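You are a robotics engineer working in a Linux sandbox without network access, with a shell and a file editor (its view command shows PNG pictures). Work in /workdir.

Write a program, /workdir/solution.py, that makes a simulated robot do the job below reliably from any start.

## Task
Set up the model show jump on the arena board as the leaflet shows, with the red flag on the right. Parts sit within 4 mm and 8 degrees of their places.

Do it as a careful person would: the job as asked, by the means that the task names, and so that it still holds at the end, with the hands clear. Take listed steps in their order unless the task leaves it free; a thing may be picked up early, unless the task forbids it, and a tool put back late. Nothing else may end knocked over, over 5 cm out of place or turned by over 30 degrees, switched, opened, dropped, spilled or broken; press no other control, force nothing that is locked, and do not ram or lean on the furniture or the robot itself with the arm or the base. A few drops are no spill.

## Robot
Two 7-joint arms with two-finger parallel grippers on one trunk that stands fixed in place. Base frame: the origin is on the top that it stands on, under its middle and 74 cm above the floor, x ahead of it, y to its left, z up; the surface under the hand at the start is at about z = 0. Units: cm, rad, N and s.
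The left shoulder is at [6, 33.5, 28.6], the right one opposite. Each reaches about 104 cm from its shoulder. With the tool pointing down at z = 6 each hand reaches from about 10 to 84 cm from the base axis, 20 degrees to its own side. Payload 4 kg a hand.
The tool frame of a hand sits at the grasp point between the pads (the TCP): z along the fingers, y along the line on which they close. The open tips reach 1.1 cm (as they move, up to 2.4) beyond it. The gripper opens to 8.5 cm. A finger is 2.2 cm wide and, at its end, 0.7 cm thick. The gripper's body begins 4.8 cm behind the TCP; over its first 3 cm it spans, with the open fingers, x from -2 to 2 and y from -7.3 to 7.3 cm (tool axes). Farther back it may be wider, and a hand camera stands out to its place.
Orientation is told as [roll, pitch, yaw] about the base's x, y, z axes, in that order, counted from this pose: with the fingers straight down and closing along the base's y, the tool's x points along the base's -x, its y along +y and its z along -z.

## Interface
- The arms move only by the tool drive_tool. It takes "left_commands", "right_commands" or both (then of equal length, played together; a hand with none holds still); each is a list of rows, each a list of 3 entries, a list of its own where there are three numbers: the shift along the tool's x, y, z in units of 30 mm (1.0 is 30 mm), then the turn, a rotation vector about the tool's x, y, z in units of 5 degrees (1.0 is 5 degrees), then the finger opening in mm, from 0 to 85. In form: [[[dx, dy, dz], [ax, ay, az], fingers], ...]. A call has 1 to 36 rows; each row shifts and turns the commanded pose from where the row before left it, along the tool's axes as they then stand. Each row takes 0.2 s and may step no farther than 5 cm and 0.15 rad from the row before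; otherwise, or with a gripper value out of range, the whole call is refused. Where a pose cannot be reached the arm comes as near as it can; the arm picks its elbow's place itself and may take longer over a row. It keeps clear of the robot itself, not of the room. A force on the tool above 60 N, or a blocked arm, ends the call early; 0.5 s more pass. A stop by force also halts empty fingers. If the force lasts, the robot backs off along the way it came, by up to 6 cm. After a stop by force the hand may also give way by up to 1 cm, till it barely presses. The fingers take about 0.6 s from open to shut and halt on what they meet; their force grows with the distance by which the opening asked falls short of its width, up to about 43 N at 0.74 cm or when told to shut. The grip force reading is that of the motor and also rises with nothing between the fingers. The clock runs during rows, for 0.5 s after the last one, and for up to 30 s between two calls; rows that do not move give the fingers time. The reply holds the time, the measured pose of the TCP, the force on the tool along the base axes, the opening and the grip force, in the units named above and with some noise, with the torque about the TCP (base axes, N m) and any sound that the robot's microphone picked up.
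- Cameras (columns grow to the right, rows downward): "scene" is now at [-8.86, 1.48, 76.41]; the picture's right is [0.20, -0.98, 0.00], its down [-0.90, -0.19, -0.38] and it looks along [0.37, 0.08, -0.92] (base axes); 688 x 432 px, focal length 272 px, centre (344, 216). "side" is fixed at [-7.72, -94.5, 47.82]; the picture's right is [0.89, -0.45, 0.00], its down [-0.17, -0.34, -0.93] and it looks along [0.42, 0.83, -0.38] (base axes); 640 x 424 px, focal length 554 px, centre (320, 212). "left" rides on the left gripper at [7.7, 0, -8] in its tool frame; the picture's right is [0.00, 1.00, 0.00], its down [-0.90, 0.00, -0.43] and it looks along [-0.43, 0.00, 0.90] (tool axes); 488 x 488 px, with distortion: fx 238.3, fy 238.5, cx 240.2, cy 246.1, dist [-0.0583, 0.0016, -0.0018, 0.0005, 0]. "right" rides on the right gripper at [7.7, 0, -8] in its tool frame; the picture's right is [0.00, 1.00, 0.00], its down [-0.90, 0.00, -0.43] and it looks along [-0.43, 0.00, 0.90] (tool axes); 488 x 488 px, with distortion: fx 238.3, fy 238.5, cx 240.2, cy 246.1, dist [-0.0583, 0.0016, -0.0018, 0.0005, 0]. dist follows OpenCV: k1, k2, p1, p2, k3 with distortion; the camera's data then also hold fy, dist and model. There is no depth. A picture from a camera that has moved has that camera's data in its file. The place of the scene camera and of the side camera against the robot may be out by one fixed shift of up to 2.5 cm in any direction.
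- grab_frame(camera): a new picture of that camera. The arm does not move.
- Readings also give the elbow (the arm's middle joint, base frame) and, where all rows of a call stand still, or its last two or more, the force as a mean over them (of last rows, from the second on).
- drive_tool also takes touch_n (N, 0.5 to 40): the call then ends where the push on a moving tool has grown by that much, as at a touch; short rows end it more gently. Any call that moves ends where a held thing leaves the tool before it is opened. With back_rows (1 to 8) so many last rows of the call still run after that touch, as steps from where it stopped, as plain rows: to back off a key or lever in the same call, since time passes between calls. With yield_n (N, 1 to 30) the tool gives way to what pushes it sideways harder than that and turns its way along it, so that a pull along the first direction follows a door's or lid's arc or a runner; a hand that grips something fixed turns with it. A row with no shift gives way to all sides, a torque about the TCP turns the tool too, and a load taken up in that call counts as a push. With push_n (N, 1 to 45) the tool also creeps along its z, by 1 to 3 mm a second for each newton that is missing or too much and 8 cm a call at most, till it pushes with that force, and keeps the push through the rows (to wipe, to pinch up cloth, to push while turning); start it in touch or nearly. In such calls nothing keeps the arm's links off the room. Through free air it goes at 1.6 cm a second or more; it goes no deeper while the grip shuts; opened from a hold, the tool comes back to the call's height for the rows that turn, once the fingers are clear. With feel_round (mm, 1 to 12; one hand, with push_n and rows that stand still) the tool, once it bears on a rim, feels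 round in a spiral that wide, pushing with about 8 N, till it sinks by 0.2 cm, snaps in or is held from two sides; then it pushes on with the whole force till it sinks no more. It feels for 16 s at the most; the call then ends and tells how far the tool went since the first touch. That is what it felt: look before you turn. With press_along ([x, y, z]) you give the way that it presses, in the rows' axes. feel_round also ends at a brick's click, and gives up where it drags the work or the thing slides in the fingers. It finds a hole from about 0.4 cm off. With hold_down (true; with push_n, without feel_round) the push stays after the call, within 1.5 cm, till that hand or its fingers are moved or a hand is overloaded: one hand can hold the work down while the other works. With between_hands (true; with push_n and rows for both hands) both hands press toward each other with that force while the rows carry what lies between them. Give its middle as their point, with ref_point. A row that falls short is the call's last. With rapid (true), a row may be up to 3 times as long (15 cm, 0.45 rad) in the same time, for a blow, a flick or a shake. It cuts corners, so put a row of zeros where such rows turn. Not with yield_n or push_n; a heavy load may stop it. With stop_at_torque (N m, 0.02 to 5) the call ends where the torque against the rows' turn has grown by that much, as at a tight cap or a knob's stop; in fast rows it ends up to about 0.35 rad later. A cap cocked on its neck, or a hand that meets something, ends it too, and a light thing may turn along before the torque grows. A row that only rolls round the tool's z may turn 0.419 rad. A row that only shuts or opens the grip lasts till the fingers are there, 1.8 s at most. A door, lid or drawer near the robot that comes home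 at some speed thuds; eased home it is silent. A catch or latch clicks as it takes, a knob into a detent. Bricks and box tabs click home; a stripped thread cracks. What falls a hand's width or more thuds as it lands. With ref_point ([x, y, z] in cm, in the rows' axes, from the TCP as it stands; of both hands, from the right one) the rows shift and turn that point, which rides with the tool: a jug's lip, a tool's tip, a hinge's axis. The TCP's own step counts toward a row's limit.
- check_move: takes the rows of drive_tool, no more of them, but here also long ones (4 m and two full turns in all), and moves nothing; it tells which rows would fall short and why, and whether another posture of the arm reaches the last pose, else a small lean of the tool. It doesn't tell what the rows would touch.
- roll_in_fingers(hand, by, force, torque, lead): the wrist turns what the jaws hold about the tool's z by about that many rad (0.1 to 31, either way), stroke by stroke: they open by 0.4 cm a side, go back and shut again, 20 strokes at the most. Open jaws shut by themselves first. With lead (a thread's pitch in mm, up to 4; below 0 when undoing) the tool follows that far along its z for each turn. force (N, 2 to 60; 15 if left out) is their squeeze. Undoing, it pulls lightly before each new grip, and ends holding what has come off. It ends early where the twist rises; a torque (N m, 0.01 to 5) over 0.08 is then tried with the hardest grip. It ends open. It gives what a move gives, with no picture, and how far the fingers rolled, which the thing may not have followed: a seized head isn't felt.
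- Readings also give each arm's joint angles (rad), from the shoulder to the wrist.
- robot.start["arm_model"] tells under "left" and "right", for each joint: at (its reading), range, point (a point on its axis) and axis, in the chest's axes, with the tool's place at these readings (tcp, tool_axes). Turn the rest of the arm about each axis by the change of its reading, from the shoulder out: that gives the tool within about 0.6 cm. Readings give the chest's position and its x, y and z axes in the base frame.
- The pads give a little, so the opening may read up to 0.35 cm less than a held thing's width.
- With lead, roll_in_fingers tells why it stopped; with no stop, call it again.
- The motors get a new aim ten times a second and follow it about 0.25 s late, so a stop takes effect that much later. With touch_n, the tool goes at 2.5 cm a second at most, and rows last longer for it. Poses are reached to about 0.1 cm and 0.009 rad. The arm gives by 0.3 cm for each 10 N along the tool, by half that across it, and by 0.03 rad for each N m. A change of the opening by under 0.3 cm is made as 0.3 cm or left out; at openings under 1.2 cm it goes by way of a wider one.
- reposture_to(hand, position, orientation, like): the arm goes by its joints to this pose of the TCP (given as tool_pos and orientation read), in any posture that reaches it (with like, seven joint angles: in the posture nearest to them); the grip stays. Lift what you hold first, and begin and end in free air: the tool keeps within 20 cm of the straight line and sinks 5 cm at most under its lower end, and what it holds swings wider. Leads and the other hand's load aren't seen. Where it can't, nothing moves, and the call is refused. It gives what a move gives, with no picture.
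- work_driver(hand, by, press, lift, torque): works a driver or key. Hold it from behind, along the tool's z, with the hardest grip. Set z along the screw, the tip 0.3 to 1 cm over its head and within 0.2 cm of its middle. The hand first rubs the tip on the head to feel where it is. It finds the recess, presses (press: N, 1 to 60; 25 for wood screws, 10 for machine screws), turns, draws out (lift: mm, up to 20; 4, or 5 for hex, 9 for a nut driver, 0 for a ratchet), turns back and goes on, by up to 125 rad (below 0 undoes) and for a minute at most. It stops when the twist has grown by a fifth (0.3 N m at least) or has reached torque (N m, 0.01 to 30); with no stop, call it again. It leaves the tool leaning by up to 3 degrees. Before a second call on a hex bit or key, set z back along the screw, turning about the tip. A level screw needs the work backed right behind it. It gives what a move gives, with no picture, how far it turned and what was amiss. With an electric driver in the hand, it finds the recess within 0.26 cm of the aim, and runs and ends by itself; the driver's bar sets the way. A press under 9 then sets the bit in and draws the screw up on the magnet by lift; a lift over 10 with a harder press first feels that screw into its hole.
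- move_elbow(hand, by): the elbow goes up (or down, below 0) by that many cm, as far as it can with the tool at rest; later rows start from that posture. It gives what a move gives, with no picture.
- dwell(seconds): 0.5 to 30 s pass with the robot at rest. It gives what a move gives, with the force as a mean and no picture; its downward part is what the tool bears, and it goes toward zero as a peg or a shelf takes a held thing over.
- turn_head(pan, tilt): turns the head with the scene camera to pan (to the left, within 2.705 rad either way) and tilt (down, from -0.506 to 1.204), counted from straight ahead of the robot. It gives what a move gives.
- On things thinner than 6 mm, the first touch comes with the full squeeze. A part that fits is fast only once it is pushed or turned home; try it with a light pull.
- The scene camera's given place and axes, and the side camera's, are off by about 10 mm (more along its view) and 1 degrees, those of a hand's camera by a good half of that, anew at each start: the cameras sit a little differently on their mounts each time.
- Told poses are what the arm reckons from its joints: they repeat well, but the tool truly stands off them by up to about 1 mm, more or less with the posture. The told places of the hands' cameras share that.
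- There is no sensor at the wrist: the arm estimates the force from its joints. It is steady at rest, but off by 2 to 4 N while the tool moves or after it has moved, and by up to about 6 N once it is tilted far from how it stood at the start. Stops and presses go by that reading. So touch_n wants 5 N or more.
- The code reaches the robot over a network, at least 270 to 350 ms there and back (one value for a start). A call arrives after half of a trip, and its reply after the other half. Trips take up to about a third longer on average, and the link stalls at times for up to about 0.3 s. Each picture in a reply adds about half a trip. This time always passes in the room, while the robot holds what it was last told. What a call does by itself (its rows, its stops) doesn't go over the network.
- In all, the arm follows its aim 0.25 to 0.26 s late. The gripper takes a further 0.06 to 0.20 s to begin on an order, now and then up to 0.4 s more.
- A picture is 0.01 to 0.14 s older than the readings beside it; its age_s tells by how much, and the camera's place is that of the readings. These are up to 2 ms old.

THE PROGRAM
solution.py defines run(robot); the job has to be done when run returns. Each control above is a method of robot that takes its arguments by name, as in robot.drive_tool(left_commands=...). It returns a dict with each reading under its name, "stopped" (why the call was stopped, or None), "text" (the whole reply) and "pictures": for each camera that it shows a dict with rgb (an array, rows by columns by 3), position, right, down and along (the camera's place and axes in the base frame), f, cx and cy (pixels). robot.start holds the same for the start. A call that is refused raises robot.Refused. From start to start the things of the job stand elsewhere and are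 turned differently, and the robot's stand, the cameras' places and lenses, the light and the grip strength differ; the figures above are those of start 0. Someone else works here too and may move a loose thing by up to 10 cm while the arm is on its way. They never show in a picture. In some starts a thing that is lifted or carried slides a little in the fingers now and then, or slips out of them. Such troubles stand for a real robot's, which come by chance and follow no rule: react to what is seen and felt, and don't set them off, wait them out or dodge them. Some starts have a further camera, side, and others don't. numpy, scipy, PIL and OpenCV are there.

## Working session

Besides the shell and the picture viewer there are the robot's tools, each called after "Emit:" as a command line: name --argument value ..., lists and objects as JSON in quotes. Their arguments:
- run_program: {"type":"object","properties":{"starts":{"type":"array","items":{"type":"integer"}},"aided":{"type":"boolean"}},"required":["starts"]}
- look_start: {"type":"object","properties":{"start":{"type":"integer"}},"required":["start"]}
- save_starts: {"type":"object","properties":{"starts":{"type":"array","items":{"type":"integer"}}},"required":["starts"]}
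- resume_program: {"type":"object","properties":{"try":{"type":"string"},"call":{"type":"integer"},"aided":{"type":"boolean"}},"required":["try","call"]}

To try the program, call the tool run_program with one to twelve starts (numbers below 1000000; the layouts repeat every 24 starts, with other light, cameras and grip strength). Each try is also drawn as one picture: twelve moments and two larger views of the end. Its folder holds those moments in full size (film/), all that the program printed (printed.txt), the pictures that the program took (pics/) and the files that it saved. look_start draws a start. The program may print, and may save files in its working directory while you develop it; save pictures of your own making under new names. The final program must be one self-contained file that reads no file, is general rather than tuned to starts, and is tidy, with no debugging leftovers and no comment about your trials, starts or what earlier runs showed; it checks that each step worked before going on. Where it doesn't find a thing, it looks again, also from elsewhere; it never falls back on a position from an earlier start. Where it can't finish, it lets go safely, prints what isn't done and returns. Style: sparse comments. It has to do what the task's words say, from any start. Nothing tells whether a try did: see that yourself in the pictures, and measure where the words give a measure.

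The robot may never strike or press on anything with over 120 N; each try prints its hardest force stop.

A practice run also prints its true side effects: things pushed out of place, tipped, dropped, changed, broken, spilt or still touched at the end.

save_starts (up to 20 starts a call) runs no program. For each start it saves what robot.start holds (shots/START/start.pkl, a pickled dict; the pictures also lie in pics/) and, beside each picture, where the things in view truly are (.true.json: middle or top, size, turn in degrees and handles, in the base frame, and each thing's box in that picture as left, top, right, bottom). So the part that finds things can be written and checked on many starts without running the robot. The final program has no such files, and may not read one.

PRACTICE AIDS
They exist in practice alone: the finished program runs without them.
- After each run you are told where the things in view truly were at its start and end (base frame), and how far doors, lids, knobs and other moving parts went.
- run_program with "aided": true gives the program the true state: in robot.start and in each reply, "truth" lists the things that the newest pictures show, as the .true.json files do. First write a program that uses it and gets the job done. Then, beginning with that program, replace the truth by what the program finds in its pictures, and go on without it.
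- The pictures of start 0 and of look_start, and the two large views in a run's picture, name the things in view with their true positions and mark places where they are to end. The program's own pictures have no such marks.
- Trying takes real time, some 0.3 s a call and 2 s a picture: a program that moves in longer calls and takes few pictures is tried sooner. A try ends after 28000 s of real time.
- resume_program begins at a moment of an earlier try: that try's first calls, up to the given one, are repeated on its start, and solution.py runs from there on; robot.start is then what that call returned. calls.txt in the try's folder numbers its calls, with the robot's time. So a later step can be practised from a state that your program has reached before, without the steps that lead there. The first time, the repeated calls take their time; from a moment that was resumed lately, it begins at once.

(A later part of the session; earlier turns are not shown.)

Emit:
run_program --starts '[107,113,116,117,118,98,96,100,103,104,106,108]' --aided true

```text
start 107: the program ran to its end; ended at 930 s after 351 calls; force stops 0; side effects: none; picture: runs/028_start107/film.png
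truly, at the start (base frame, cm): arena board middle [32.1, 11.3, 0.9], turned 9.0 degrees; short standard middle [44.7, 46.8, 6.6], turned -101.0 degrees; jump cup middle [25.2, -6.7, 0.8], turned 164.0 degrees; short standard middle [42.6, 35.8, 6.6], turned -101.0 degrees; jump cup middle [43.1, -27.4, 0.8], turned -50.0 degrees; red striped pole middle [22.2, 42.0, 1.8], turned -78.0 degrees; tall standard middle [45.8, 52.3, 8.6], turned -101.0 degrees; jump cup middle [31.5, -10.6, 0.8], turned 25.0 degrees; tall standard middle [43.7, 41.3, 8.6], turned -101.0 degrees; jump cup middle [39.4, -5.0, 0.8], turned 30.0 degrees; blue striped pole middle [27.1, 43.0, 1.8], turned -78.0 degrees; brick wall middle [20.7, -25.9, 2.5], turned -100.0 degrees; flower planter middle [27.9, -20.6, 1.6], turned -122.0 degrees; white flag middle [48.6, -14.7, 3.0], turned 123.0 degrees; flower planter middle [39.0, -16.4, 1.6], turned 176.0 degrees; red flag middle [41.5, -11.2, 3.0], turned 35.0 degrees
truly, at the end (base frame, cm): arena board middle [32.3, 11.4, 0.9], turned 8.0 degrees; short standard middle [18.9, 9.3, 6.7], turned 98.0 degrees; jump cup middle [20.0, 9.5, 8.9], turned 9.0 degrees; short standard middle [45.6, 13.3, 6.7], turned -81.0 degrees; jump cup middle [19.1, 15.6, 11.9], turned 8.0 degrees; red striped pole middle [32.3, 11.4, 9.1], turned -171.0 degrees; tall standard middle [18.0, 15.5, 8.7], turned 98.0 degrees; jump cup middle [43.7, 19.4, 11.9], turned -171.0 degrees; tall standard middle [44.7, 19.5, 8.7], turned -81.0 degrees; jump cup middle [44.6, 13.2, 8.9], turned -171.0 degrees; blue striped pole middle [31.4, 17.5, 12.1], turned -171.0 degrees; brick wall middle [32.3, 11.4, 3.8], turned 9.0 degrees; flower planter middle [28.1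, 5.2, 2.9], turned -172.0 degrees; white flag middle [17.1, 15.4, 18.4], turned -171.0 degrees; flower planter middle [38.0, 6.7, 2.9], turned -172.0 degrees; red flag middle [45.7, 19.7, 18.4], turned 9.0 degrees
Trying again: the fingers missed the cup.
Trying again: the cup slipped out of the fingers.
The jump is set up.
sim 929 s, real 976 s, 115 pictures

start 113: the program ran to its end; ended at 801 s after 324 calls; force stops 0; side effects: none; picture: runs/028_start113/film.png
truly, at the start (base frame, cm): arena board middle [29.2, 18.1, 0.9], turned -92.0 degrees; short standard middle [38.4, 51.2, 6.6], turned -87.0 degrees; jump cup middle [46.2, 21.4, 0.8], turned -127.0 degrees; short standard middle [39.0, 40.0, 6.6], turned -87.0 degrees; jump cup middle [12.3, 4.9, 0.8], turned -14.0 degrees; red striped pole middle [19.4, 52.1, 1.8], turned -80.0 degrees; tall standard middle [38.1, 56.8, 8.6], turned -87.0 degrees; jump cup middle [46.8, 7.5, 0.8], turned 137.0 degrees; tall standard middle [38.7, 45.6, 8.6], turned -87.0 degrees; jump cup middle [32.0, -5.8, 0.8], turned -75.0 degrees; blue striped pole middle [24.3, 53.0, 1.8], turned -80.0 degrees; brick wall middle [23.0, -16.7, 2.5], turned -84.0 degrees; flower planter middle [32.1, -17.5, 1.6], turned -7.0 degrees; white flag middle [47.1, -8.9, 3.0], turned 75.0 degrees; flower planter middle [13.5, -12.3, 1.6], turned 112.0 degrees; red flag middle [39.8, -17.3, 3.0], turned 139.0 degrees
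truly, at the end (base frame, cm): arena board middle [29.2, 18.1, 0.9], turned -92.0 degrees; short standard middle [29.8, 31.6, 6.7], turned -92.0 degrees; jump cup middle [35.9, 30.3, 11.9], turned -92.0 degrees; short standard middle [28.7, 4.6, 6.7], turned 88.0 degrees; jump cup middle [29.7, 30.5, 8.9], turned -92.0 degrees; red striped pole middle [29.2, 18.0, 9.1], turned 88.0 degrees; tall standard middle [34.9, 4.4, 8.7], turned -92.0 degrees; jump cup middle [35.0, 5.4, 11.9], turned 87.0 degrees; tall standard middle [35.9, 31.4, 8.7], turned -92.0 degrees; jump cup middle [28.8, 5.6, 8.9], turned 88.0 degrees; blue striped pole middle [35.5, 17.9, 12.1], turned -92.0 degrees; brick wall middle [29.2, 18.1, 3.8], turned 88.0 degrees; flower planter middle [24.0, 23.2, 2.9], turned 88.0 degrees; white flag middle [36.0, 32.3, 18.4], turned 88.0 degrees; flower planter middle [23.5, 13.3, 2.9], turned -92.0 degrees; red flag middle [34.9, 3.4, 18.4], turned -92.0 degrees
The jump is set up.
sim 800 s, real 853 s, 107 pictures

start 116: the program ran to its end; ended at 1074 s after 390 calls; force stops 0; side effects: none; picture: runs/028_start116/film.png
truly, at the start (base frame, cm): arena board middle [27.0, 22.6, 0.9], turned 93.0 degrees; short standard middle [42.8, 57.4, 6.6], turned -84.0 degrees; jump cup middle [10.3, -8.9, 0.8], turned 117.0 degrees; short standard middle [44.0, 46.3, 6.6], turned -84.0 degrees; jump cup middle [29.4, -9.8, 0.8], turned 16.0 degrees; red striped pole middle [23.1, 55.8, 1.8], turned -118.0 degrees; tall standard middle [42.1, 63.0, 8.6], turned -84.0 degrees; jump cup middle [26.3, -26.5, 0.8], turned -175.0 degrees; tall standard middle [43.4, 51.9, 8.6], turned -84.0 degrees; jump cup middle [43.9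, -20.0, 0.8], turned 59.0 degrees; blue striped pole middle [27.5, 53.5, 1.8], turned -118.0 degrees; brick wall middle [23.9, -9.3, 2.5], turned 92.0 degrees; flower planter middle [31.1, -18.0, 1.6], turned -25.0 degrees; white flag middle [29.4, 1.6, 3.0], turned 103.0 degrees; flower planter middle [44.2, 3.4, 1.6], turned -159.0 degrees; red flag middle [40.3, -10.7, 3.0], turned 121.0 degrees
truly, at the end (base frame, cm): arena board middle [27.2, 22.6, 0.9], turned 93.0 degrees; short standard middle [26.5, 36.1, 6.7], turned 93.0 degrees; jump cup middle [21.6, 9.9, 11.9], turned 93.0 degrees; short standard middle [27.9, 9.1, 6.7], turned 93.0 degrees; jump cup middle [27.9, 10.2, 8.9], turned 93.0 degrees; red striped pole middle [27.2, 22.7, 9.1], turned -87.0 degrees; tall standard middle [20.3, 35.8, 8.7], turned 3.0 degrees; jump cup middle [20.4, 34.8, 11.9], turned -87.0 degrees; tall standard middle [21.7, 8.8, 8.7], turned -87.0 degrees; jump cup middle [26.6, 35.1, 8.9], turned -87.0 degrees; blue striped pole middle [21.0, 22.2, 12.1], turned 93.0 degrees; brick wall middle [27.2, 22.6, 3.8], turned -87.0 degrees; flower planter middle [32.4, 27.9, 2.9], turned -87.0 degrees; white flag middle [21.8, 7.9, 18.4], turned -87.0 degrees; flower planter middle [32.9, 18.0, 2.9], turned 93.0 degrees; red flag middle [20.3, 36.8, 18.4], turned 92.0 degrees
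The jump is set up.
sim 1073 s, real 1138 s, 128 pictures

start 117: the program ran to its end; ended at 809 s after 316 calls; force stops 0; side effects: none; picture: runs/028_start117/film.png
truly, at the start (base frame, cm): arena board middle [29.1, -1.6, 0.9], turned -90.0 degrees; short standard middle [44.0, 32.2, 6.6], turned -85.0 degrees; jump cup middle [42.2, 2.2, 0.8], turned 69.0 degrees; short standard middle [45.1, 21.1, 6.6], turned -85.0 degrees; jump cup middle [37.8, -31.1, 0.8], turned -106.0 degrees; red striped pole middle [25.4, 34.7, 1.8], turned -81.0 degrees; tall standard middle [43.5, 37.8, 8.6], turned -85.0 degrees; jump cup middle [48.0, -31.9, 0.8], turned 65.0 degrees; tall standard middle [44.6, 26.7, 8.6], turned -85.0 degrees; jump cup middle [16.2, -26.2, 0.8], turned 109.0 degrees; blue striped pole middle [30.4, 35.5, 1.8], turned -81.0 degrees; brick wall middle [26.5, -30.1, 2.5], turned 66.0 degrees; flower planter middle [49.3, -10.3, 1.6], turned -47.0 degrees; white flag middle [44.0, -25.9, 3.0], turned -39.0 degrees; flower planter middle [32.7, -44.4, 1.6], turned 81.0 degrees; red flag middle [60.3, -35.2, 3.0], turned 40.0 degrees
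truly, at the end (base frame, cm): arena board middle [29.1, -1.6, 0.9], turned -90.0 degrees; short standard middle [29.2, -15.1, 6.7], turned -90.0 degrees; jump cup middle [35.3, 10.9, 11.9], turned -89.0 degrees; short standard middle [29.0, 11.8, 6.7], turned -179.0 degrees; jump cup middle [35.4, -14.1, 11.9], turned 90.0 degrees; red striped pole middle [29.0, -1.6, 9.1], turned 90.0 degrees; tall standard middle [35.4, -15.1, 8.7], turned -90.0 degrees; jump cup middle [29.2, -14.1, 8.9], turned 90.0 degrees; tall standard middle [35.2, 11.9, 8.7], turned -89.0 degrees; jump cup middle [29.0, 10.8, 8.9], turned -89.0 degrees; blue striped pole middle [35.4, -1.7, 12.1], turned 90.0 degrees; brick wall middle [29.1, -1.7, 3.8], turned -90.0 degrees; flower planter middle [23.6, -6.6, 2.9], turned -90.0 degrees; white flag middle [35.2, 12.9, 18.4], turned 91.0 degrees; flower planter middle [23.5, 3.3, 2.9], turned -90.0 degrees; red flag middle [35.4, -16.1, 18.4], turned -90.0 degrees
The jump is set up.
sim 809 s, real 862 s, 101 pictures

start 118: the program ran to its end; ended at 999 s after 387 calls; force stops 0; side effects: none; picture: runs/028_start118/film.png
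truly, at the start (base frame, cm): arena board middle [21.6, 17.5, 0.9], turned -90.0 degrees; short standard middle [35.8, 51.4, 6.6], turned -98.0 degrees; jump cup middle [33.6, -10.1, 0.8], turned 79.0 degrees; short standard middle [34.3, 40.3, 6.6], turned -98.0 degrees; jump cup middle [24.4, -17.0, 0.8], turned -60.0 degrees; red striped pole middle [12.9, 53.7, 1.8], turned -100.0 degrees; tall standard middle [36.6, 56.9, 8.6], turned -98.0 degrees; jump cup middle [6.5, 11.8, 0.8], turned -58.0 degrees; tall standard middle [35.1, 45.8, 8.6], turned -98.0 degrees; jump cup middle [25.9, -26.6, 0.8], turned -19.0 degrees; blue striped pole middle [17.8, 52.8, 1.8], turned -100.0 degrees; brick wall middle [8.3, -17.5, 2.5], turned -106.0 degrees; flower planter middle [36.0, 8.1, 1.6], turned -97.0 degrees; white flag middle [34.6, -0.5, 3.0], turned -26.0 degrees; flower planter middle [20.7, -4.6, 1.6], turned 62.0 degrees; red flag middle [45.1, -19.0, 3.0], turned -20.0 degrees
truly, at the end (base frame, cm): arena board middle [21.7, 17.5, 0.9], turned -90.0 degrees; short standard middle [21.7, 31.0, 6.7], turned 0.0 degrees; jump cup middle [21.8, 29.9, 8.9], turned -90.0 degrees; short standard middle [21.7, 4.0, 6.7], turned -90.0 degrees; jump cup middle [21.7, 5.0, 8.9], turned 90.0 degrees; red striped pole middle [21.7, 17.4, 9.1], turned 90.0 degrees; tall standard middle [27.8, 4.0, 8.7], turned 179.0 degrees; jump cup middle [27.9, 5.0, 11.9], turned 89.0 degrees; tall standard middle [27.9, 31.0, 8.7], turned -90.0 degrees; jump cup middle [27.9, 29.9, 11.9], turned -90.0 degrees; blue striped pole middle [27.9, 17.4, 12.1], turned 90.0 degrees; brick wall middle [21.7, 17.5, 3.8], turned 90.0 degrees; flower planter middle [16.2, 22.5,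 2.9], turned -90.0 degrees; white flag middle [28.0, 32.0, 18.4], turned 90.0 degrees; flower planter middle [16.2, 12.5, 2.9], turned 90.0 degrees; red flag middle [27.9, 3.0, 18.4], turned -91.0 degrees
Trying again: the fingers missed the cup.
The jump is set up.
sim 999 s, real 1066 s, 123 pictures

start 98: the program ran to its end; ended at 1031 s after 405 calls; force stops 0; side effects: none; picture: runs/028_start98/film.png
truly, at the start (base frame, cm): arena board middle [29.8, 24.1, 0.9], turned -40.0 degrees; short standard middle [58.8, 32.6, 6.6], turned -144.0 degrees; jump cup middle [14.6, 1.3, 0.8], turned -36.0 degrees; short standard middle [49.7, 26.0, 6.6], turned -144.0 degrees; jump cup middle [27.2, -4.0, 0.8], turned 20.0 degrees; red striped pole middle [46.7, 48.5, 1.8], turned -158.0 degrees; tall standard middle [63.4, 35.8, 8.6], turned -144.0 degrees; jump cup middle [7.5, -5.6, 0.8], turned 152.0 degrees; tall standard middle [54.3, 29.3, 8.6], turned -144.0 degrees; jump cup middle [15.5, -7.3, 0.8], turned -10.0 degrees; blue striped pole middle [48.5, 43.8, 1.8], turned -158.0 degrees; brick wall middle [-8.5, -16.1, 2.5], turned -8.0 degrees; flower planter middle [26.0, -30.3, 1.6], turned 112.0 degrees; white flag middle [26.5, -17.5, 3.0], turned -179.0 degrees; flower planter middle [11.2, 13.3, 1.6], turned 172.0 degrees; red flag middle [11.7, -12.9, 3.0], turned 143.0 degrees
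truly, at the end (base frame, cm): arena board middle [29.8, 24.1, 0.9], turned -40.0 degrees; short standard middle [19.5, 32.9, 6.7], turned 140.0 degrees; jump cup middle [39.3, 16.1, 8.9], turned 140.0 degrees; short standard middle [40.0, 15.4, 6.7], turned 50.0 degrees; jump cup middle [43.3, 20.8, 11.9], turned 139.0 degrees; red striped pole middle [29.8, 24.1, 9.1], turned 140.0 degrees; tall standard middle [23.5, 37.6, 8.7], turned 50.0 degrees; jump cup middle [20.3, 32.2, 8.9], turned -40.0 degrees; tall standard middle [44.1, 20.1, 8.7], turned 50.0 degrees; jump cup middle [24.3, 36.9, 11.9], turned -40.0 degrees; blue striped pole middle [33.8, 28.9, 12.1], turned -40.0 degrees; brick wall middle [29.8, 24.1, 3.8], turned -40.0 degrees; flower planter middle [22.3, 23.1, 2.9], turned -40.0 degrees; white flag middle [22.7, 38.2, 18.4], turned 139.0 degrees; flower planter middle [30.1, 16.7, 2.9], turned 140.0 degrees; red flag middle [44.9, 19.5, 18.4], turned -40.0 degrees
Trying again: the wall slipped out of the fingers.
Trying again: the cup slipped out of the fingers.
The jump is set up.
sim 1031 s, real 1087 s, 134 pictures

start 96: the program ran to its end; ended at 915 s after 358 calls; force stops 0; side effects: none; picture: runs/028_start96/film.png
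truly, at the start (base frame, cm): arena board middle [25.2, -3.1, 0.9], turned 4.0 degrees; short standard middle [41.9, 28.1, 6.6], turned -87.0 degrees; jump cup middle [30.1, -35.9, 0.8], turned 102.0 degrees; short standard middle [42.5, 16.9, 6.6], turned -87.0 degrees; jump cup middle [36.2, -39.1, 0.8], turned -56.0 degrees; red striped pole middle [26.3, 26.0, 1.8], turned -115.0 degrees; tall standard middle [41.6, 33.7, 8.6], turned -87.0 degrees; jump cup middle [45.2, -40.3, 0.8], turned 32.0 degrees; tall standard middle [42.2, 22.5, 8.6], turned -87.0 degrees; jump cup middle [16.8, -21.6, 0.8], turned -74.0 degrees; blue striped pole middle [30.8, 23.9, 1.8], turned -115.0 degrees; brick wall middle [27.8, -25.0, 2.5], turned 140.0 degrees; flower planter middle [41.4, -23.2, 1.6], turned 23.0 degrees; white flag middle [42.3, -32.1, 3.0], turned -15.0 degrees; flower planter middle [54.6, -48.6, 1.6], turned -22.0 degrees; red flag middle [49.2, -27.9, 3.0], turned 11.0 degrees
truly, at the end (base frame, cm): arena board middle [25.2, -3.1, 0.9], turned 3.0 degrees; short standard middle [11.7, -3.9, 6.7], turned -177.0 degrees; jump cup middle [12.8, -3.9, 8.9], turned 3.0 degrees; short standard middle [38.7, -2.3, 6.7], turned 93.0 degrees; jump cup middle [37.6, -2.4, 8.9], turned -176.0 degrees; red striped pole middle [25.2, -3.2, 9.1], turned 3.0 degrees; tall standard middle [11.3, 2.3, 8.7], turned -176.0 degrees; jump cup middle [37.3, 3.7, 11.9], turned -177.0 degrees; tall standard middle [38.3, 3.8, 8.7], turned -177.0 degrees; jump cup middle [12.4, 2.4, 11.9], turned 4.0 degrees; blue striped pole middle [24.9, 3.1, 12.1], turned 3.0 degrees; brick wall middle [25.2, -3.1, 3.8], turned -177.0 degrees; flower planter middle [30.5, -8.4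, 2.9], turned 3.0 degrees; white flag middle [10.3, 2.2, 18.4], turned -177.0 degrees; flower planter middle [20.5, -8.9, 2.9], turned -177.0 degrees; red flag middle [39.3, 3.9, 18.4], turned 3.0 degrees
Trying again: the board wasn't where it had been.
The jump is set up.
sim 915 s, real 998 s, 122 pictures

start 100: the program ran to its end; ended at 797 s after 320 calls; force stops 0; side effects: none; picture: runs/028_start100/film.png
truly, at the start (base frame, cm): arena board middle [28.3, 22.5, 0.9], turned -100.0 degrees; short standard middle [42.3, 57.7, 6.6], turned -105.0 degrees; jump cup middle [16.4, -4.2, 0.8], turned -127.0 degrees; short standard middle [39.4, 46.9, 6.6], turned -105.0 degrees; jump cup middle [40.8, -20.1, 0.8], turned 8.0 degrees; red striped pole middle [22.0, 57.3, 1.8], turned -106.0 degrees; tall standard middle [43.7, 63.1, 8.6], turned -105.0 degrees; jump cup middle [35.8, 0.4, 0.8], turned 164.0 degrees; tall standard middle [40.8, 52.3, 8.6], turned -105.0 degrees; jump cup middle [40.9, -28.4, 0.8], turned 167.0 degrees; blue striped pole middle [26.8, 55.9, 1.8], turned -106.0 degrees; brick wall middle [18.0, -18.4, 2.5], turned 172.0 degrees; flower planter middle [42.1, 0.1, 1.6], turned -91.0 degrees; white flag middle [51.3, -6.9, 3.0], turned -163.0 degrees; flower planter middle [47.3, 14.8, 1.6], turned -179.0 degrees; red flag middle [26.5, -9.8, 3.0], turned -107.0 degrees
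truly, at the end (base frame, cm): arena board middle [28.3, 22.5, 0.9], turned -100.0 degrees; short standard middle [25.9, 9.2, 6.7], turned 79.0 degrees; jump cup middle [26.1, 10.2, 8.9], turned 79.0 degrees; short standard middle [30.7, 35.8, 6.7], turned 170.0 degrees; jump cup middle [36.6, 33.6, 11.9], turned -100.0 degrees; red striped pole middle [28.3, 22.4, 9.1], turned 80.0 degrees; tall standard middle [31.9, 8.1, 8.7], turned -101.0 degrees; jump cup middle [32.2, 9.1, 11.9], turned 79.0 degrees; tall standard middle [36.8, 34.7, 8.7], turned -100.0 degrees; jump cup middle [30.6, 34.7, 8.9], turned -100.0 degrees; blue striped pole middle [34.4, 21.5, 12.1], turned -100.0 degrees; brick wall middle [28.3, 22.5, 3.8], turned -100.0 degrees; flower planter middle [22.0, 18.5, 2.9], turned -101.0 degrees; white flag middle [37.0, 35.6, 18.4], turned 80.0 degrees; flower planter middle [23.7, 28.4, 2.9], turned -100.0 degrees; red flag middle [31.8, 7.1, 18.4], turned -101.0 degrees
The jump is set up.
sim 796 s, real 862 s, 106 pictures

start 103: the program ran to its end; ended at 1840 s after 568 calls; force stops 0; side effects: none; picture: runs/028_start103/film.png
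truly, at the start (base frame, cm): arena board middle [30.9, 12.3, 0.9], turned -95.0 degrees; short standard middle [40.9, 46.0, 6.6], turned -81.0 degrees; jump cup middle [12.0, 18.4, 0.8], turned 148.0 degrees; short standard middle [42.5, 34.9, 6.6], turned -81.0 degrees; jump cup middle [43.8, -15.1, 0.8], turned -92.0 degrees; red striped pole middle [21.4, 45.2, 1.8], turned -82.0 degrees; tall standard middle [40.1, 51.5, 8.6], turned -81.0 degrees; jump cup middle [49.2, -25.5, 0.8], turned -77.0 degrees; tall standard middle [41.7, 40.5, 8.6], turned -81.0 degrees; jump cup middle [21.6, -9.9, 0.8], turned -33.0 degrees; blue striped pole middle [26.4, 45.9, 1.8], turned -82.0 degrees; brick wall middle [24.7, -17.9, 2.5], turned 0.0 degrees; flower planter middle [25.8, -38.0, 1.6], turned 34.0 degrees; white flag middle [43.9, -9.0, 3.0], turned -40.0 degrees; flower planter middle [38.9, -22.0, 1.6], turned 80.0 degrees; red flag middle [51.2, -9.3, 3.0], turned -16.0 degrees
truly, at the end (base frame, cm): arena board middle [30.9, 12.2, 0.9], turned -95.0 degrees; short standard middle [29.7, -1.2, 6.7], turned 85.0 degrees; jump cup middle [32.1, 24.6, 8.9], turned -95.0 degrees; short standard middle [32.2, 25.7, 6.7], turned 85.0 degrees; jump cup middle [36.0, -0.7, 11.9], turned 85.0 degrees; red striped pole middle [30.9, 12.2, 9.1], turned 85.0 degrees; tall standard middle [35.9, -1.8, 8.7], turned 85.0 degrees; jump cup middle [38.3, 24.0, 11.9], turned -95.0 degrees; tall standard middle [38.4, 25.1, 8.7], turned -95.0 degrees; jump cup middle [29.9, -0.2, 8.9], turned 85.0 degrees; blue striped pole middle [37.1, 11.6, 12.1], turned -95.0 degrees; brick wall middle [31.0, 12.2, 3.8], turned -95.0 degrees; flower planter middle [25.9, 17.7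, 2.9], turned -95.0 degrees; white flag middle [38.5, 26.1, 18.4], turned 85.0 degrees; flower planter middle [25.0, 7.7, 2.9], turned 85.0 degrees; red flag middle [35.8, -2.8, 18.4], turned -95.0 degrees
Trying again: the short standard slipped out of the fingers.
Trying again: the board wasn't where it had been.
Trying again: the cup slipped out of the fingers.
Trying again: the cup on the left tall standard didn't go home.
Trying again: the cup wasn't made out in the fingers.
The jump is set up.
sim 1840 s, real 2539 s, 195 pictures

start 104: the program ran to its end; ended at 857 s after 348 calls; force stops 0; side effects: none; picture: runs/028_start104/film.png
truly, at the start (base frame, cm): arena board middle [23.5, 6.9, 0.9], turned -99.0 degrees; short standard middle [41.2, 37.1, 6.6], turned -91.0 degrees; jump cup middle [37.3, -26.1, 0.8], turned -73.0 degrees; short standard middle [41.1, 25.9, 6.6], turned -91.0 degrees; jump cup middle [37.3, -36.4, 0.8], turned -7.0 degrees; red striped pole middle [23.9, 46.4, 1.8], turned -110.0 degrees; tall standard middle [41.2, 42.7, 8.6], turned -91.0 degrees; jump cup middle [42.9, -12.4, 0.8], turned 22.0 degrees; tall standard middle [41.1, 31.5, 8.6], turned -91.0 degrees; jump cup middle [50.6, -22.8, 0.8], turned -33.0 degrees; blue striped pole middle [28.5, 44.7, 1.8], turned -110.0 degrees; brick wall middle [58.3, -16.3, 2.5], turned -5.0 degrees; flower planter middle [43.8, -0.1, 1.6], turned 149.0 degrees; white flag middle [49.9, -7.2, 3.0], turned -115.0 degrees; flower planter middle [25.0, -15.9, 1.6], turned -41.0 degrees; red flag middle [46.1, -31.1, 3.0], turned 163.0 degrees
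truly, at the end (base frame, cm): arena board middle [23.5, 6.8, 0.9], turned -99.0 degrees; short standard middle [25.7, 20.1, 6.7], turned 170.0 degrees; jump cup middle [25.5, 19.1, 8.9], turned -100.0 degrees; short standard middle [21.4, -6.5, 6.7], turned -99.0 degrees; jump cup middle [21.6, -5.5, 8.9], turned 81.0 degrees; red striped pole middle [23.5, 6.8, 9.1], turned -99.0 degrees; tall standard middle [27.5, -7.5, 8.7], turned -99.0 degrees; jump cup middle [27.7, -6.5, 11.9], turned 80.0 degrees; tall standard middle [31.8, 19.1, 8.7], turned -99.0 degrees; jump cup middle [31.6, 18.1, 11.9], turned -99.0 degrees; blue striped pole middle [29.6, 5.8, 12.1], turned -99.0 degrees; brick wall middle [23.5, 6.8, 3.8], turned 81.0 degrees; flower planter middle [17.3, 2.7, 2.9], turned 81.0 degrees; white flag middle [32.0, 20.0, 18.4], turned 81.0 degrees; flower planter middle [18.9, 12.6, 2.9], turned 81.0 degrees; red flag middle [27.4, -8.4, 18.4], turned -99.0 degrees
Trying again: the fingers missed the cup.
The jump is set up.
sim 857 s, real 945 s, 113 pictures

start 106: the program ran to its end; ended at 1023 s after 397 calls; force stops 0; side effects: none; picture: runs/028_start106/film.png
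truly, at the start (base frame, cm): arena board middle [32.8, 23.0, 0.9], turned -92.0 degrees; short standard middle [47.7, 48.0, 6.6], turned -90.0 degrees; jump cup middle [40.5, -21.8, 0.8], turned -160.0 degrees; short standard middle [47.6, 36.8, 6.6], turned -90.0 degrees; jump cup middle [37.9, -1.6, 0.8], turned -121.0 degrees; red striped pole middle [23.8, 54.9, 1.8], turned -57.0 degrees; tall standard middle [47.7, 53.6, 8.6], turned -90.0 degrees; jump cup middle [38.3, -28.0, 0.8], turned 58.0 degrees; tall standard middle [47.6, 42.4, 8.6], turned -90.0 degrees; jump cup middle [17.7, -14.5, 0.8], turned 42.0 degrees; blue striped pole middle [28.0, 57.6, 1.8], turned -57.0 degrees; brick wall middle [11.8, -11.2, 2.5], turned 89.0 degrees; flower planter middle [28.4, -4.0, 1.6], turned 69.0 degrees; white flag middle [35.0, -10.0, 3.0], turned 45.0 degrees; flower planter middle [12.1, 12.0, 1.6], turned -160.0 degrees; red flag middle [46.7, -1.9, 3.0], turned 36.0 degrees
truly, at the end (base frame, cm): arena board middle [32.8, 23.0, 0.9], turned -92.0 degrees; short standard middle [32.3, 9.5, 6.7], turned -92.0 degrees; jump cup middle [39.5, 35.2, 11.9], turned -92.0 degrees; short standard middle [33.4, 36.5, 6.7], turned -92.0 degrees; jump cup middle [32.3, 10.6, 8.9], turned 88.0 degrees; red striped pole middle [32.9, 22.9, 9.1], turned -92.0 degrees; tall standard middle [38.5, 9.2, 8.7], turned 178.0 degrees; jump cup middle [33.4, 35.4, 8.9], turned -92.0 degrees; tall standard middle [39.5, 36.2, 8.7], turned -2.0 degrees; jump cup middle [38.5, 10.3, 11.9], turned 88.0 degrees; blue striped pole middle [39.0, 22.7, 12.1], turned 88.0 degrees; brick wall middle [32.9, 23.0, 3.8], turned 88.0 degrees; flower planter middle [27.6, 28.2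, 2.9], turned 88.0 degrees; white flag middle [39.6, 37.2, 18.4], turned 88.0 degrees; flower planter middle [27.2, 18.2, 2.9], turned -92.0 degrees; red flag middle [38.5, 8.2, 18.4], turned -92.0 degrees
The jump is set up.
sim 1023 s, real 993 s, 133 pictures

start 108: the program ran to its end; ended at 878 s after 352 calls; force stops 0; side effects: none; picture: runs/028_start108/film.png
truly, at the start (base frame, cm): arena board middle [31.0, 2.0, 0.9], turned -90.0 degrees; short standard middle [48.4, 32.3, 6.6], turned -83.0 degrees; jump cup middle [21.6, -20.3, 0.8], turned -85.0 degrees; short standard middle [49.8, 21.2, 6.6], turned -83.0 degrees; jump cup middle [44.1, -2.7, 0.8], turned 10.0 degrees; red striped pole middle [29.6, 39.3, 1.8], turned -106.0 degrees; tall standard middle [47.8, 37.9, 8.6], turned -83.0 degrees; jump cup middle [29.7, -21.5, 0.8], turned 15.0 degrees; tall standard middle [49.1, 26.8, 8.6], turned -83.0 degrees; jump cup middle [48.4, -15.1, 0.8], turned -2.0 degrees; blue striped pole middle [34.4, 38.0, 1.8], turned -106.0 degrees; brick wall middle [20.4, -40.7, 2.5], turned -97.0 degrees; flower planter middle [47.2, 5.2, 1.6], turned 92.0 degrees; white flag middle [54.3, -27.6, 3.0], turned -41.0 degrees; flower planter middle [8.7, -4.7, 1.6], turned -128.0 degrees; red flag middle [48.4, -37.8, 3.0], turned 10.0 degrees
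truly, at the end (base frame, cm): arena board middle [31.0, 2.0, 0.9], turned -90.0 degrees; short standard middle [31.0, -11.6, 6.7], turned -90.0 degrees; jump cup middle [31.0, -10.5, 8.9], turned 90.0 degrees; short standard middle [31.0, 15.5, 6.7], turned -180.0 degrees; jump cup middle [37.2, 14.4, 11.9], turned -90.0 degrees; red striped pole middle [31.0, 1.9, 9.1], turned -90.0 degrees; tall standard middle [37.2, -11.5, 8.7], turned 90.0 degrees; jump cup middle [31.0, 14.4, 8.9], turned -90.0 degrees; tall standard middle [37.2, 15.5, 8.7], turned 180.0 degrees; jump cup middle [37.2, -10.5, 11.9], turned 90.0 degrees; blue striped pole middle [37.2, 1.9, 12.1], turned -90.0 degrees; brick wall middle [31.0, 1.9, 3.8], turned -90.0 degrees; flower planter middle [25.5, 7.0, 2.9], turned 90.0 degrees; white flag middle [37.2, 16.5, 18.4], turned 90.0 degrees; flower planter middle [25.5, -3.0, 2.9], turned 90.0 degrees; red flag middle [37.3, -12.5, 18.4], turned -90.0 degrees
The jump is set up.
sim 878 s, real 914 s, 107 pictures
```

```bash
cd /workdir; ls runs/028_start96; cat sm.py; grep -l "truly" -r runs/028_start96 --include=*.txt --include=*.json | head -3
```

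```text
calls.txt
film
film.png
log.txt
pics
printed.txt
snaps.pkl
solution.py
import sys,re,glob
# one line per carried part: grip fit, likeness, lowest load score, biggest hold change, standing_off series, slot checks
for a in sys.argv[1:]:
  for d in sorted(glob.glob('/workdir/runs/%s*'%a)):
    print('==',d.split('/')[-1]); cur=''; low=1; big=(0,0); last=''; looks=0
    def flush():
        global cur,low,big
        if cur: print(cur,'| low %.2f'%low,('MOVED %.2f %.1f'%big if big[0]>0.25 or big[1]>1.5 else ''))
        cur='';low=1;big=(0,0)
    for l in open(d+'/log.txt'):
        t,r=l.rstrip().split(' ',1)
        if r.startswith(('choose None','drag_clear')): flush(); print('     ',t,r[:120])
        elif r.startswith('choose'):
            m=re.findall(r"'([^']*)'",r); w=re.search(r"'w', ([\d.]+)",r).group(1)
            last='%s %s %s w%s t%s>%s %s'%(t,m[0],m[2][0],w,m[4].split(' t')[-1].split('.')[0],m[5].replace('the ','').replace(' standard','')[:18] if m[5]=='STAGE' else '',m[6][5:])
        elif 'PIC' in r and r.endswith('study'): flush(); cur=last+(' looks%d'%looks if looks>2 else ''); looks=0
        elif r.startswith('observe'): looks+=1
        elif r.startswith('triangulate'): flush(); print('     ',t,r[12:150])
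        elif r.startswith('grip fit'): cur+=' g'+r[9:13]
        elif r.startswith('likeness'): cur+='/'+r.split()[1]
        elif r.startswith('see_load'):
            low=min(low,float(re.search(r'score ([\d.]+)',r).group(1))); v=[[abs(float(x)) for x in s.split(',')] for s in re.findall(r'\[([^\]]*)\]',r)]
            big=(max(big[0],*v[0]),max(big[1],*v[1]))
        elif r.startswith('standing_off'): cur+=' [%s %s]'%tuple(r.split()[2:5:2])
        elif r.startswith('see_slot') and 'True' not in r: cur+=' SLOT'+r[9:].split(')')[0].replace('the ','')
        elif r.startswith('see_board None'): cur+=' NOBOARD'
        elif 'since the first touch' in r: cur+=' FEEL'
        elif 'sound' in r or 'REFUSED' in r or 'passed its limit' in r or 'left the' in r: cur+=' !'+t+r[-120:]
        elif r.startswith(('Trying','Stopping','Not done','sim ','While','The jump')): flush(); print('   ',t,r[:150])
    flush()
```

```bash
cd /workdir && for s in 96 103; do echo == $s; grep -v "repos\|see_slot" runs/028_start$s/log.txt | grep -B9 -A3 "wasn't where" | cut -c1-200; done; for s in 107 118 104; do echo == $s; grep -v "repos\|see_slot" runs/028_start$s/log.txt | grep -B7 -A6 "missed" | cut -c1-230; done
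```

```text
== 96
106/313s PIC 34 right <module>>fit_in>sight_slot
106/313s see_load ('score 0.66', 'moved', [0.02, 0.08, 0.0], [-0.0, 0.0, 0.0]) (0.2s)
106/313s see_board [25.05 -3.08 -0.06] y3.2 t0.1 (0.1s)
106/313s sight_slot ('[20.43 -8.7   3.78] y93.2 t0.4', 'off', [0.08, -0.04, 0.56]) (0.3s)
106/313s standing_off above 0.57 beside 0.09 (0.0s)
107/315s     drive r fit_in>poise 4 [20.44 -8.71  5.19] y93.2 t0.7 err [ 0.01 -0.01  0.01] 0.41 w 6.0 F [-0.5, 0.7, -1.8] q [ 0.6  0.6 -0.6  2.4  0.8  0.4 -0.2]  
108/315s PIC 35 right fit_in>poise>sight_slot
108/315s see_load ('score 0.63', 'moved', [-0.0, -0.04, 0.01], [-0.0, 0.1, 0.0]) (0.2s)
108/315s see_board None (0.1s)
108/315s Trying again: the board wasn't where it had been.
109/322s     drive r bring>travel 19 [ 30.13 -25.83   6.51] y135.0 t0.2 err [ 0.16 -0.02 -0.03] 0.18 w 6.0 F [0.4, 1.6, 0.0] q [-0.4  0.6 -1.   2.4  1.   0.6  1. ]  
110/322s PIC 36 right recover>set_aside>put_down
110/322s see_load ('score 0.87', 'moved', [0.02, 0.04, 0.02], [0.1, -0.3, -0.1]) (0.2s)
== 103
167/541s     drive l fit_in>poise 5 [29.88  0.56 13.69] y84.2 t53.1 err [ 0.03  0.01 -0.06] 0.09 w 1.4 F [0.2, 0.7, 0.9] q [ 0.   0.6 -0.3  2.4 -1.7  0.7 -0.1]  
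168/541s PIC 56 left fit_in>poise>sight_slot
168/541s see_load ('score 0.69', 'moved', [0.01, -0.05, -0.01], [0.0, 0.1, -0.0]) (0.3s)
168/541s see_board [31.05 12.43 -0.03] y-95.8 t0.1 (0.0s)
168/541s sight_slot ('[29.85  0.65 11.7 ] y83.8 t53.3', 'off', [0.04, -0.06, 1.98]) (0.4s)
169/547s     drive l fit_in>lower 20 [29.81  0.62 11.89] y84.0 t53.1 err [-0.01  0.    0.78] 0.20 w 1.4 F [0.5, 0.2, -0.7] q [ 0.   0.7 -0.3  2.4 -1.8  0.7  0. ] TOUCH 
170/547s PIC 57 left <module>>fit_in>sight_slot
170/547s see_load ('score 0.60', 'moved', [0.02, 0.03, 0.02], [-0.0, -0.0, 0.0]) (0.2s)
170/547s see_board None (0.1s)
170/547s Trying again: the board wasn't where it had been.
171/551s     drive l bring>travel 12 [30.04 -8.26 15.15] y90.0 t53.3 err [ 0.07  0.08 -0.03] 0.20 w 1.4 F [-0.1, 0.6, -0.6] q [ 0.3  0.6 -0.4  2.4 -2.1  0.6 -0.1]  
172/551s PIC 58 left recover>set_aside>put_down
172/551s see_load ('score 0.76', 'moved', [0.0, -0.01, -0.02], [-0.0, 0.0, 0.1]) (0.4s)
== 107
172/444s observe ('lack', [], [('cup', '[26.15 -7.03  0.  ] y163.9 t0.1', 0.1, 1.0), ('cup', '[ 30.51 -11.14   0.  ] y25.4 t0.0', 0.14, 1.0)]) (1.1s)
172/444s choose ('cup', '[26.15 -7.03  0.  ] y163.9 t0.1', 'left', 'w', 4.29, '[25.14 -6.74  2.45] y73.9 t0.1', 'the cup on the left short standard', 'cost -0.5') (0.2s)
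173/447s     drive l <module>>take 3 [25.19 -6.72 10.84] y73.9 t0.2 err [ 0.05  0.02 -0.11] 0.13 w 5.81 F [-0.7, -0.8, -0.3] q [ 1.   0.6 -0.2  1.8  0.1  0.8 -2.5]  
174/452s     drive l take>move 19 [25.14 -6.69  2.37] y73.9 t0.2 err [ 0.    0.05 -0.08] 0.13 w 5.81 F [-0.2, -0.3, -1.3] q [ 1.   0.7 -0.1  1.9  0.2  0.6 -2.6]  
175/454s     drive l take>set_fingers 3 [25.14 -6.7   2.36] y73.9 t0.2 err [ 0.    0.02 -0.07] 0.09 w 3.53 F [-0.4, -0.3, -1.4] q [ 1.   0.7 -0.1  1.9  0.2  0.6 -2.6]  
176/455s     drive l take>set_fingers 3 [25.14 -6.7   2.36] y73.9 t0.2 err [ 0.    0.02 -0.05] 0.06 w 5.81 F [-0.3, -0.3, -1.3] q [ 1.   0.7 -0.1  1.9  0.2  0.6 -2.6]  
177/457s     drive l take>move 3 [25.13 -6.77 10.92] y74.0 t0.2 err [-0.01 -0.03 -0.03] 0.17 w 5.81 F [-0.1, -0.2, 0.6] q [ 1.   0.6 -0.2  1.8  0.1  0.8 -2.5]  
177/457s Trying again: the fingers missed the cup.
177/457s choose ('cup', '[38.5 -5.6  0. ] y29.5 t0.1', 'left', 'w', 4.29, '[39.42 -5.08  2.45] y-60.5 t0.1', 'the cup on the right short standard', 'cost 0.5') (0.2s)
178/462s     drive l approach>travel 20 [39.52 -5.11 10.94] y-60.6 t0.3 err [ 0.11 -0.03 -0.01] 0.24 w 5.81 F [-1.6, -0.7, -0.5] q [ 0.4  0.8 -0.8  1.6  0.6  1.  -0.3]  
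179/462s PIC 56 left _run_code><module>>approach
179/462s observe ('lack', ['cup'], [('red flag', '[ 40.64 -11.72   0.  ] y34.3 t0.0', 0.08, 1.0), ('cup', '[ 30.42 -11.11   0.  ] y25.1 t0.1', 0.13, 1.0), ('white flag', '[ 49.05 -15.57   0.  ] y122.3 t0.0', 0.11, 1.0), ('cup', '[
180/467s     drive l look_from>travel 11 [ 28.   -12.92  23.95] y-66.6 t0.4 err [-0.04 -0.01 -0.05] 0.46 w 8.52 F [0.2, -1.8, 0.7] q [ 0.7  0.7 -0.9  1.3  0.5  1.4 -0.4]  
181/467s PIC 57 left search>look_at>look_from
== 118
177/453s observe ('lack', [], [('cup', '[ 33.3  -11.41   0.  ] y78.3 t0.1', 0.1, 1.0), ('white flag', '[33.66 -0.3   0.  ] y-26.8 t0.1', 0.13, 1.0), ('cup', '[ 24.54 -26.63   0.  ] y-19.1 t0.0', 0.22, 1.0), ('red flag', '[ 43.94 -
177/453s choose ('cup', '[ 33.3  -11.41   0.  ] y78.3 t0.1', 'left', 'w', 4.29, '[ 33.52 -10.38   2.45] y-11.7 t0.1', 'the cup on the right tall standard', 'cost -0.5') (0.3s)
178/456s     drive l <module>>take 3 [ 33.44 -10.39  10.9 ] y-12.0 t0.1 err [-0.08 -0.   -0.05] 0.27 w 5.8 F [0.1, 1.0, 0.5] q [ 0.8  0.7 -0.3  1.5  0.2  0.9 -1. ]  
179/461s     drive l take>move 19 [ 33.42 -10.35   2.39] y-11.9 t0.2 err [-0.1   0.03 -0.06] 0.19 w 5.8 F [0.3, 0.1, -0.6] q [ 0.8  0.8 -0.3  1.6  0.3  0.7 -1. ]  
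180/462s     drive l take>set_fingers 3 [ 33.43 -10.35   2.4 ] y-11.9 t0.1 err [-0.06  0.02 -0.03] 0.15 w 3.48 F [0.2, 0.1, -0.7] q [ 0.8  0.8 -0.3  1.6  0.3  0.7 -1. ]  
181/464s     drive l take>set_fingers 3 [ 33.43 -10.35   2.39] y-11.9 t0.1 err [-0.04  0.01 -0.03] 0.11 w 5.8 F [0.1, 0.2, -0.6] q [ 0.8  0.8 -0.3  1.6  0.3  0.7 -1. ]  
182/466s     drive l take>move 3 [ 33.51 -10.39  10.99] y-11.9 t0.0 err [-0.01 -0.    0.04] 0.16 w 5.8 F [-0.7, -0.3, -0.4] q [ 0.8  0.7 -0.3  1.5  0.3  0.9 -1. ]  
182/466s Trying again: the fingers missed the cup.
182/466s choose ('cup', '[ 23.83 -16.18   0.  ] y-59.8 t0.0', 'left', 'w', 4.29, '[ 24.36 -17.09   2.45] y30.2 t0.0', 'the cup on the right short standard', 'cost 0.3') (0.4s)
183/468s     drive l approach>travel 6 [ 24.38 -17.12  10.98] y30.3 t0.1 err [ 0.02 -0.03  0.03] 0.14 w 5.8 F [0.5, 2.2, -0.2] q [ 1.2  0.7 -0.1  1.5  0.1  1.  -1.8]  
184/468s PIC 61 left _run_code><module>>approach
184/468s observe ('lack', [], [('cup', '[ 24.74 -26.54   0.  ] y-19.2 t0.0', 0.15, 1.0), ('cup', '[ 23.76 -16.35   0.  ] y-59.8 t0.1', 0.1, 1.0), ('cup', '[26.74 -5.72  0.  ] y78.9 t0.0', 0.11, 0.37)]) (1.0s)
184/468s choose ('cup', '[ 23.76 -16.35   0.  ] y-59.8 t0.1', 'left', 'w', 4.29, '[ 24.29 -17.26   2.45] y30.2 t0.0', 'the cup on the right short standard', 'cost -0.5') (0.3s)
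185/471s     drive l <module>>take 3 [ 24.34 -17.25  10.85] y30.2 t0.3 err [ 0.06  0.   -0.1 ] 0.29 w 5.8 F [0.3, 1.6, 0.0] q [ 1.2  0.7 -0.1  1.5  0.1  1.  -1.8]  
== 104
230/583s observe ('lack', [], [('cup', '[ 49.73 -22.25   0.  ] y-32.6 t0.0', 0.11, 1.0)]) (0.7s)
230/583s choose ('cup', '[ 49.73 -22.25   0.  ] y-32.6 t0.0', 'right', 'w', 4.29, '[ 50.62 -22.82   2.45] y57.4 t0.0', 'the cup on the left tall standard', 'cost 0.0') (0.1s)
231/585s     drive r <module>>take 3 [ 50.53 -22.84  11.01] y57.3 t0.3 err [-0.09 -0.02  0.06] 0.34 w 5.79 F [-0.1, -0.6, -0.4] q [-0.4  0.8 -1.   1.7  0.8  1.   0.1]  
232/590s     drive r take>move 19 [ 50.58 -22.81   2.45] y57.3 t0.3 err [-0.04  0.01  0.  ] 0.27 w 5.79 F [0.0, -1.1, -0.5] q [-0.3  0.9 -0.8  1.8  0.9  0.8 -0. ]  
233/592s     drive r take>set_fingers 3 [ 50.59 -22.81   2.47] y57.3 t0.3 err [-0.02  0.01  0.02] 0.26 w 3.51 F [0.0, -1.1, -0.5] q [-0.3  0.9 -0.8  1.8  0.9  0.8 -0. ]  
234/594s     drive r take>set_fingers 3 [ 50.59 -22.81   2.47] y57.3 t0.3 err [-0.01  0.    0.01] 0.18 w 5.79 F [0.0, -1.0, -0.5] q [-0.3  0.9 -0.8  1.8  0.9  0.8 -0. ]  
235/595s     drive r take>move 3 [ 50.61 -22.86  11.  ] y57.3 t0.3 err [-0.01 -0.04  0.05] 0.27 w 5.79 F [-1.2, -0.7, -0.1] q [-0.4  0.8 -1.   1.7  0.8  1.   0.1]  
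235/595s Trying again: the fingers missed the cup.
235/595s choose ('cup', '[ 49.73 -22.25   0.  ] y-32.6 t0.0', 'right', 'w', 4.29, '[ 50.62 -22.82   2.45] y-122.6 t0.0', 'the cup on the left tall standard', 'cost 1.0') (0.1s)
236/602s     drive r approach>travel 31 [ 50.54 -22.86  10.93] y-122.6 t0.2 err [-0.08 -0.04 -0.02] 0.24 w 5.79 F [-0.9, -1.1, 0.0] q [ 0.1  0.6 -0.2  1.8  0.1  0.8 -2.5]  
237/602s PIC 81 right _run_code><module>>approach
237/602s observe ('lack', [], [('red flag', '[ 47.1  -31.35   0.  ] y162.7 t0.0', 0.08, 1.0), ('cup', '[ 52.49 -14.85   0.  ] y-30.2 t0.0', 0.16, 1.0)]) (0.8s)
237/602s choose ('cup', '[ 52.49 -14.85   0.  ] y-30.2 t0.0', 'right', 'w', 4.29, '[ 53.4  -15.38   2.45] y-120.2 t0.0', 'the cup on the left tall standard', 'cost 0.7') (0.1s)
238/605s     drive r approach>travel 2 [ 53.38 -15.39  10.91] y-120.2 t0.2 err [-0.02 -0.01 -0.04] 0.17 w 5.79 F [-0.4, -0.1, -0.3] q [ 0.3  0.7 -0.1  1.6  0.1  0.9 -2.5]  
```

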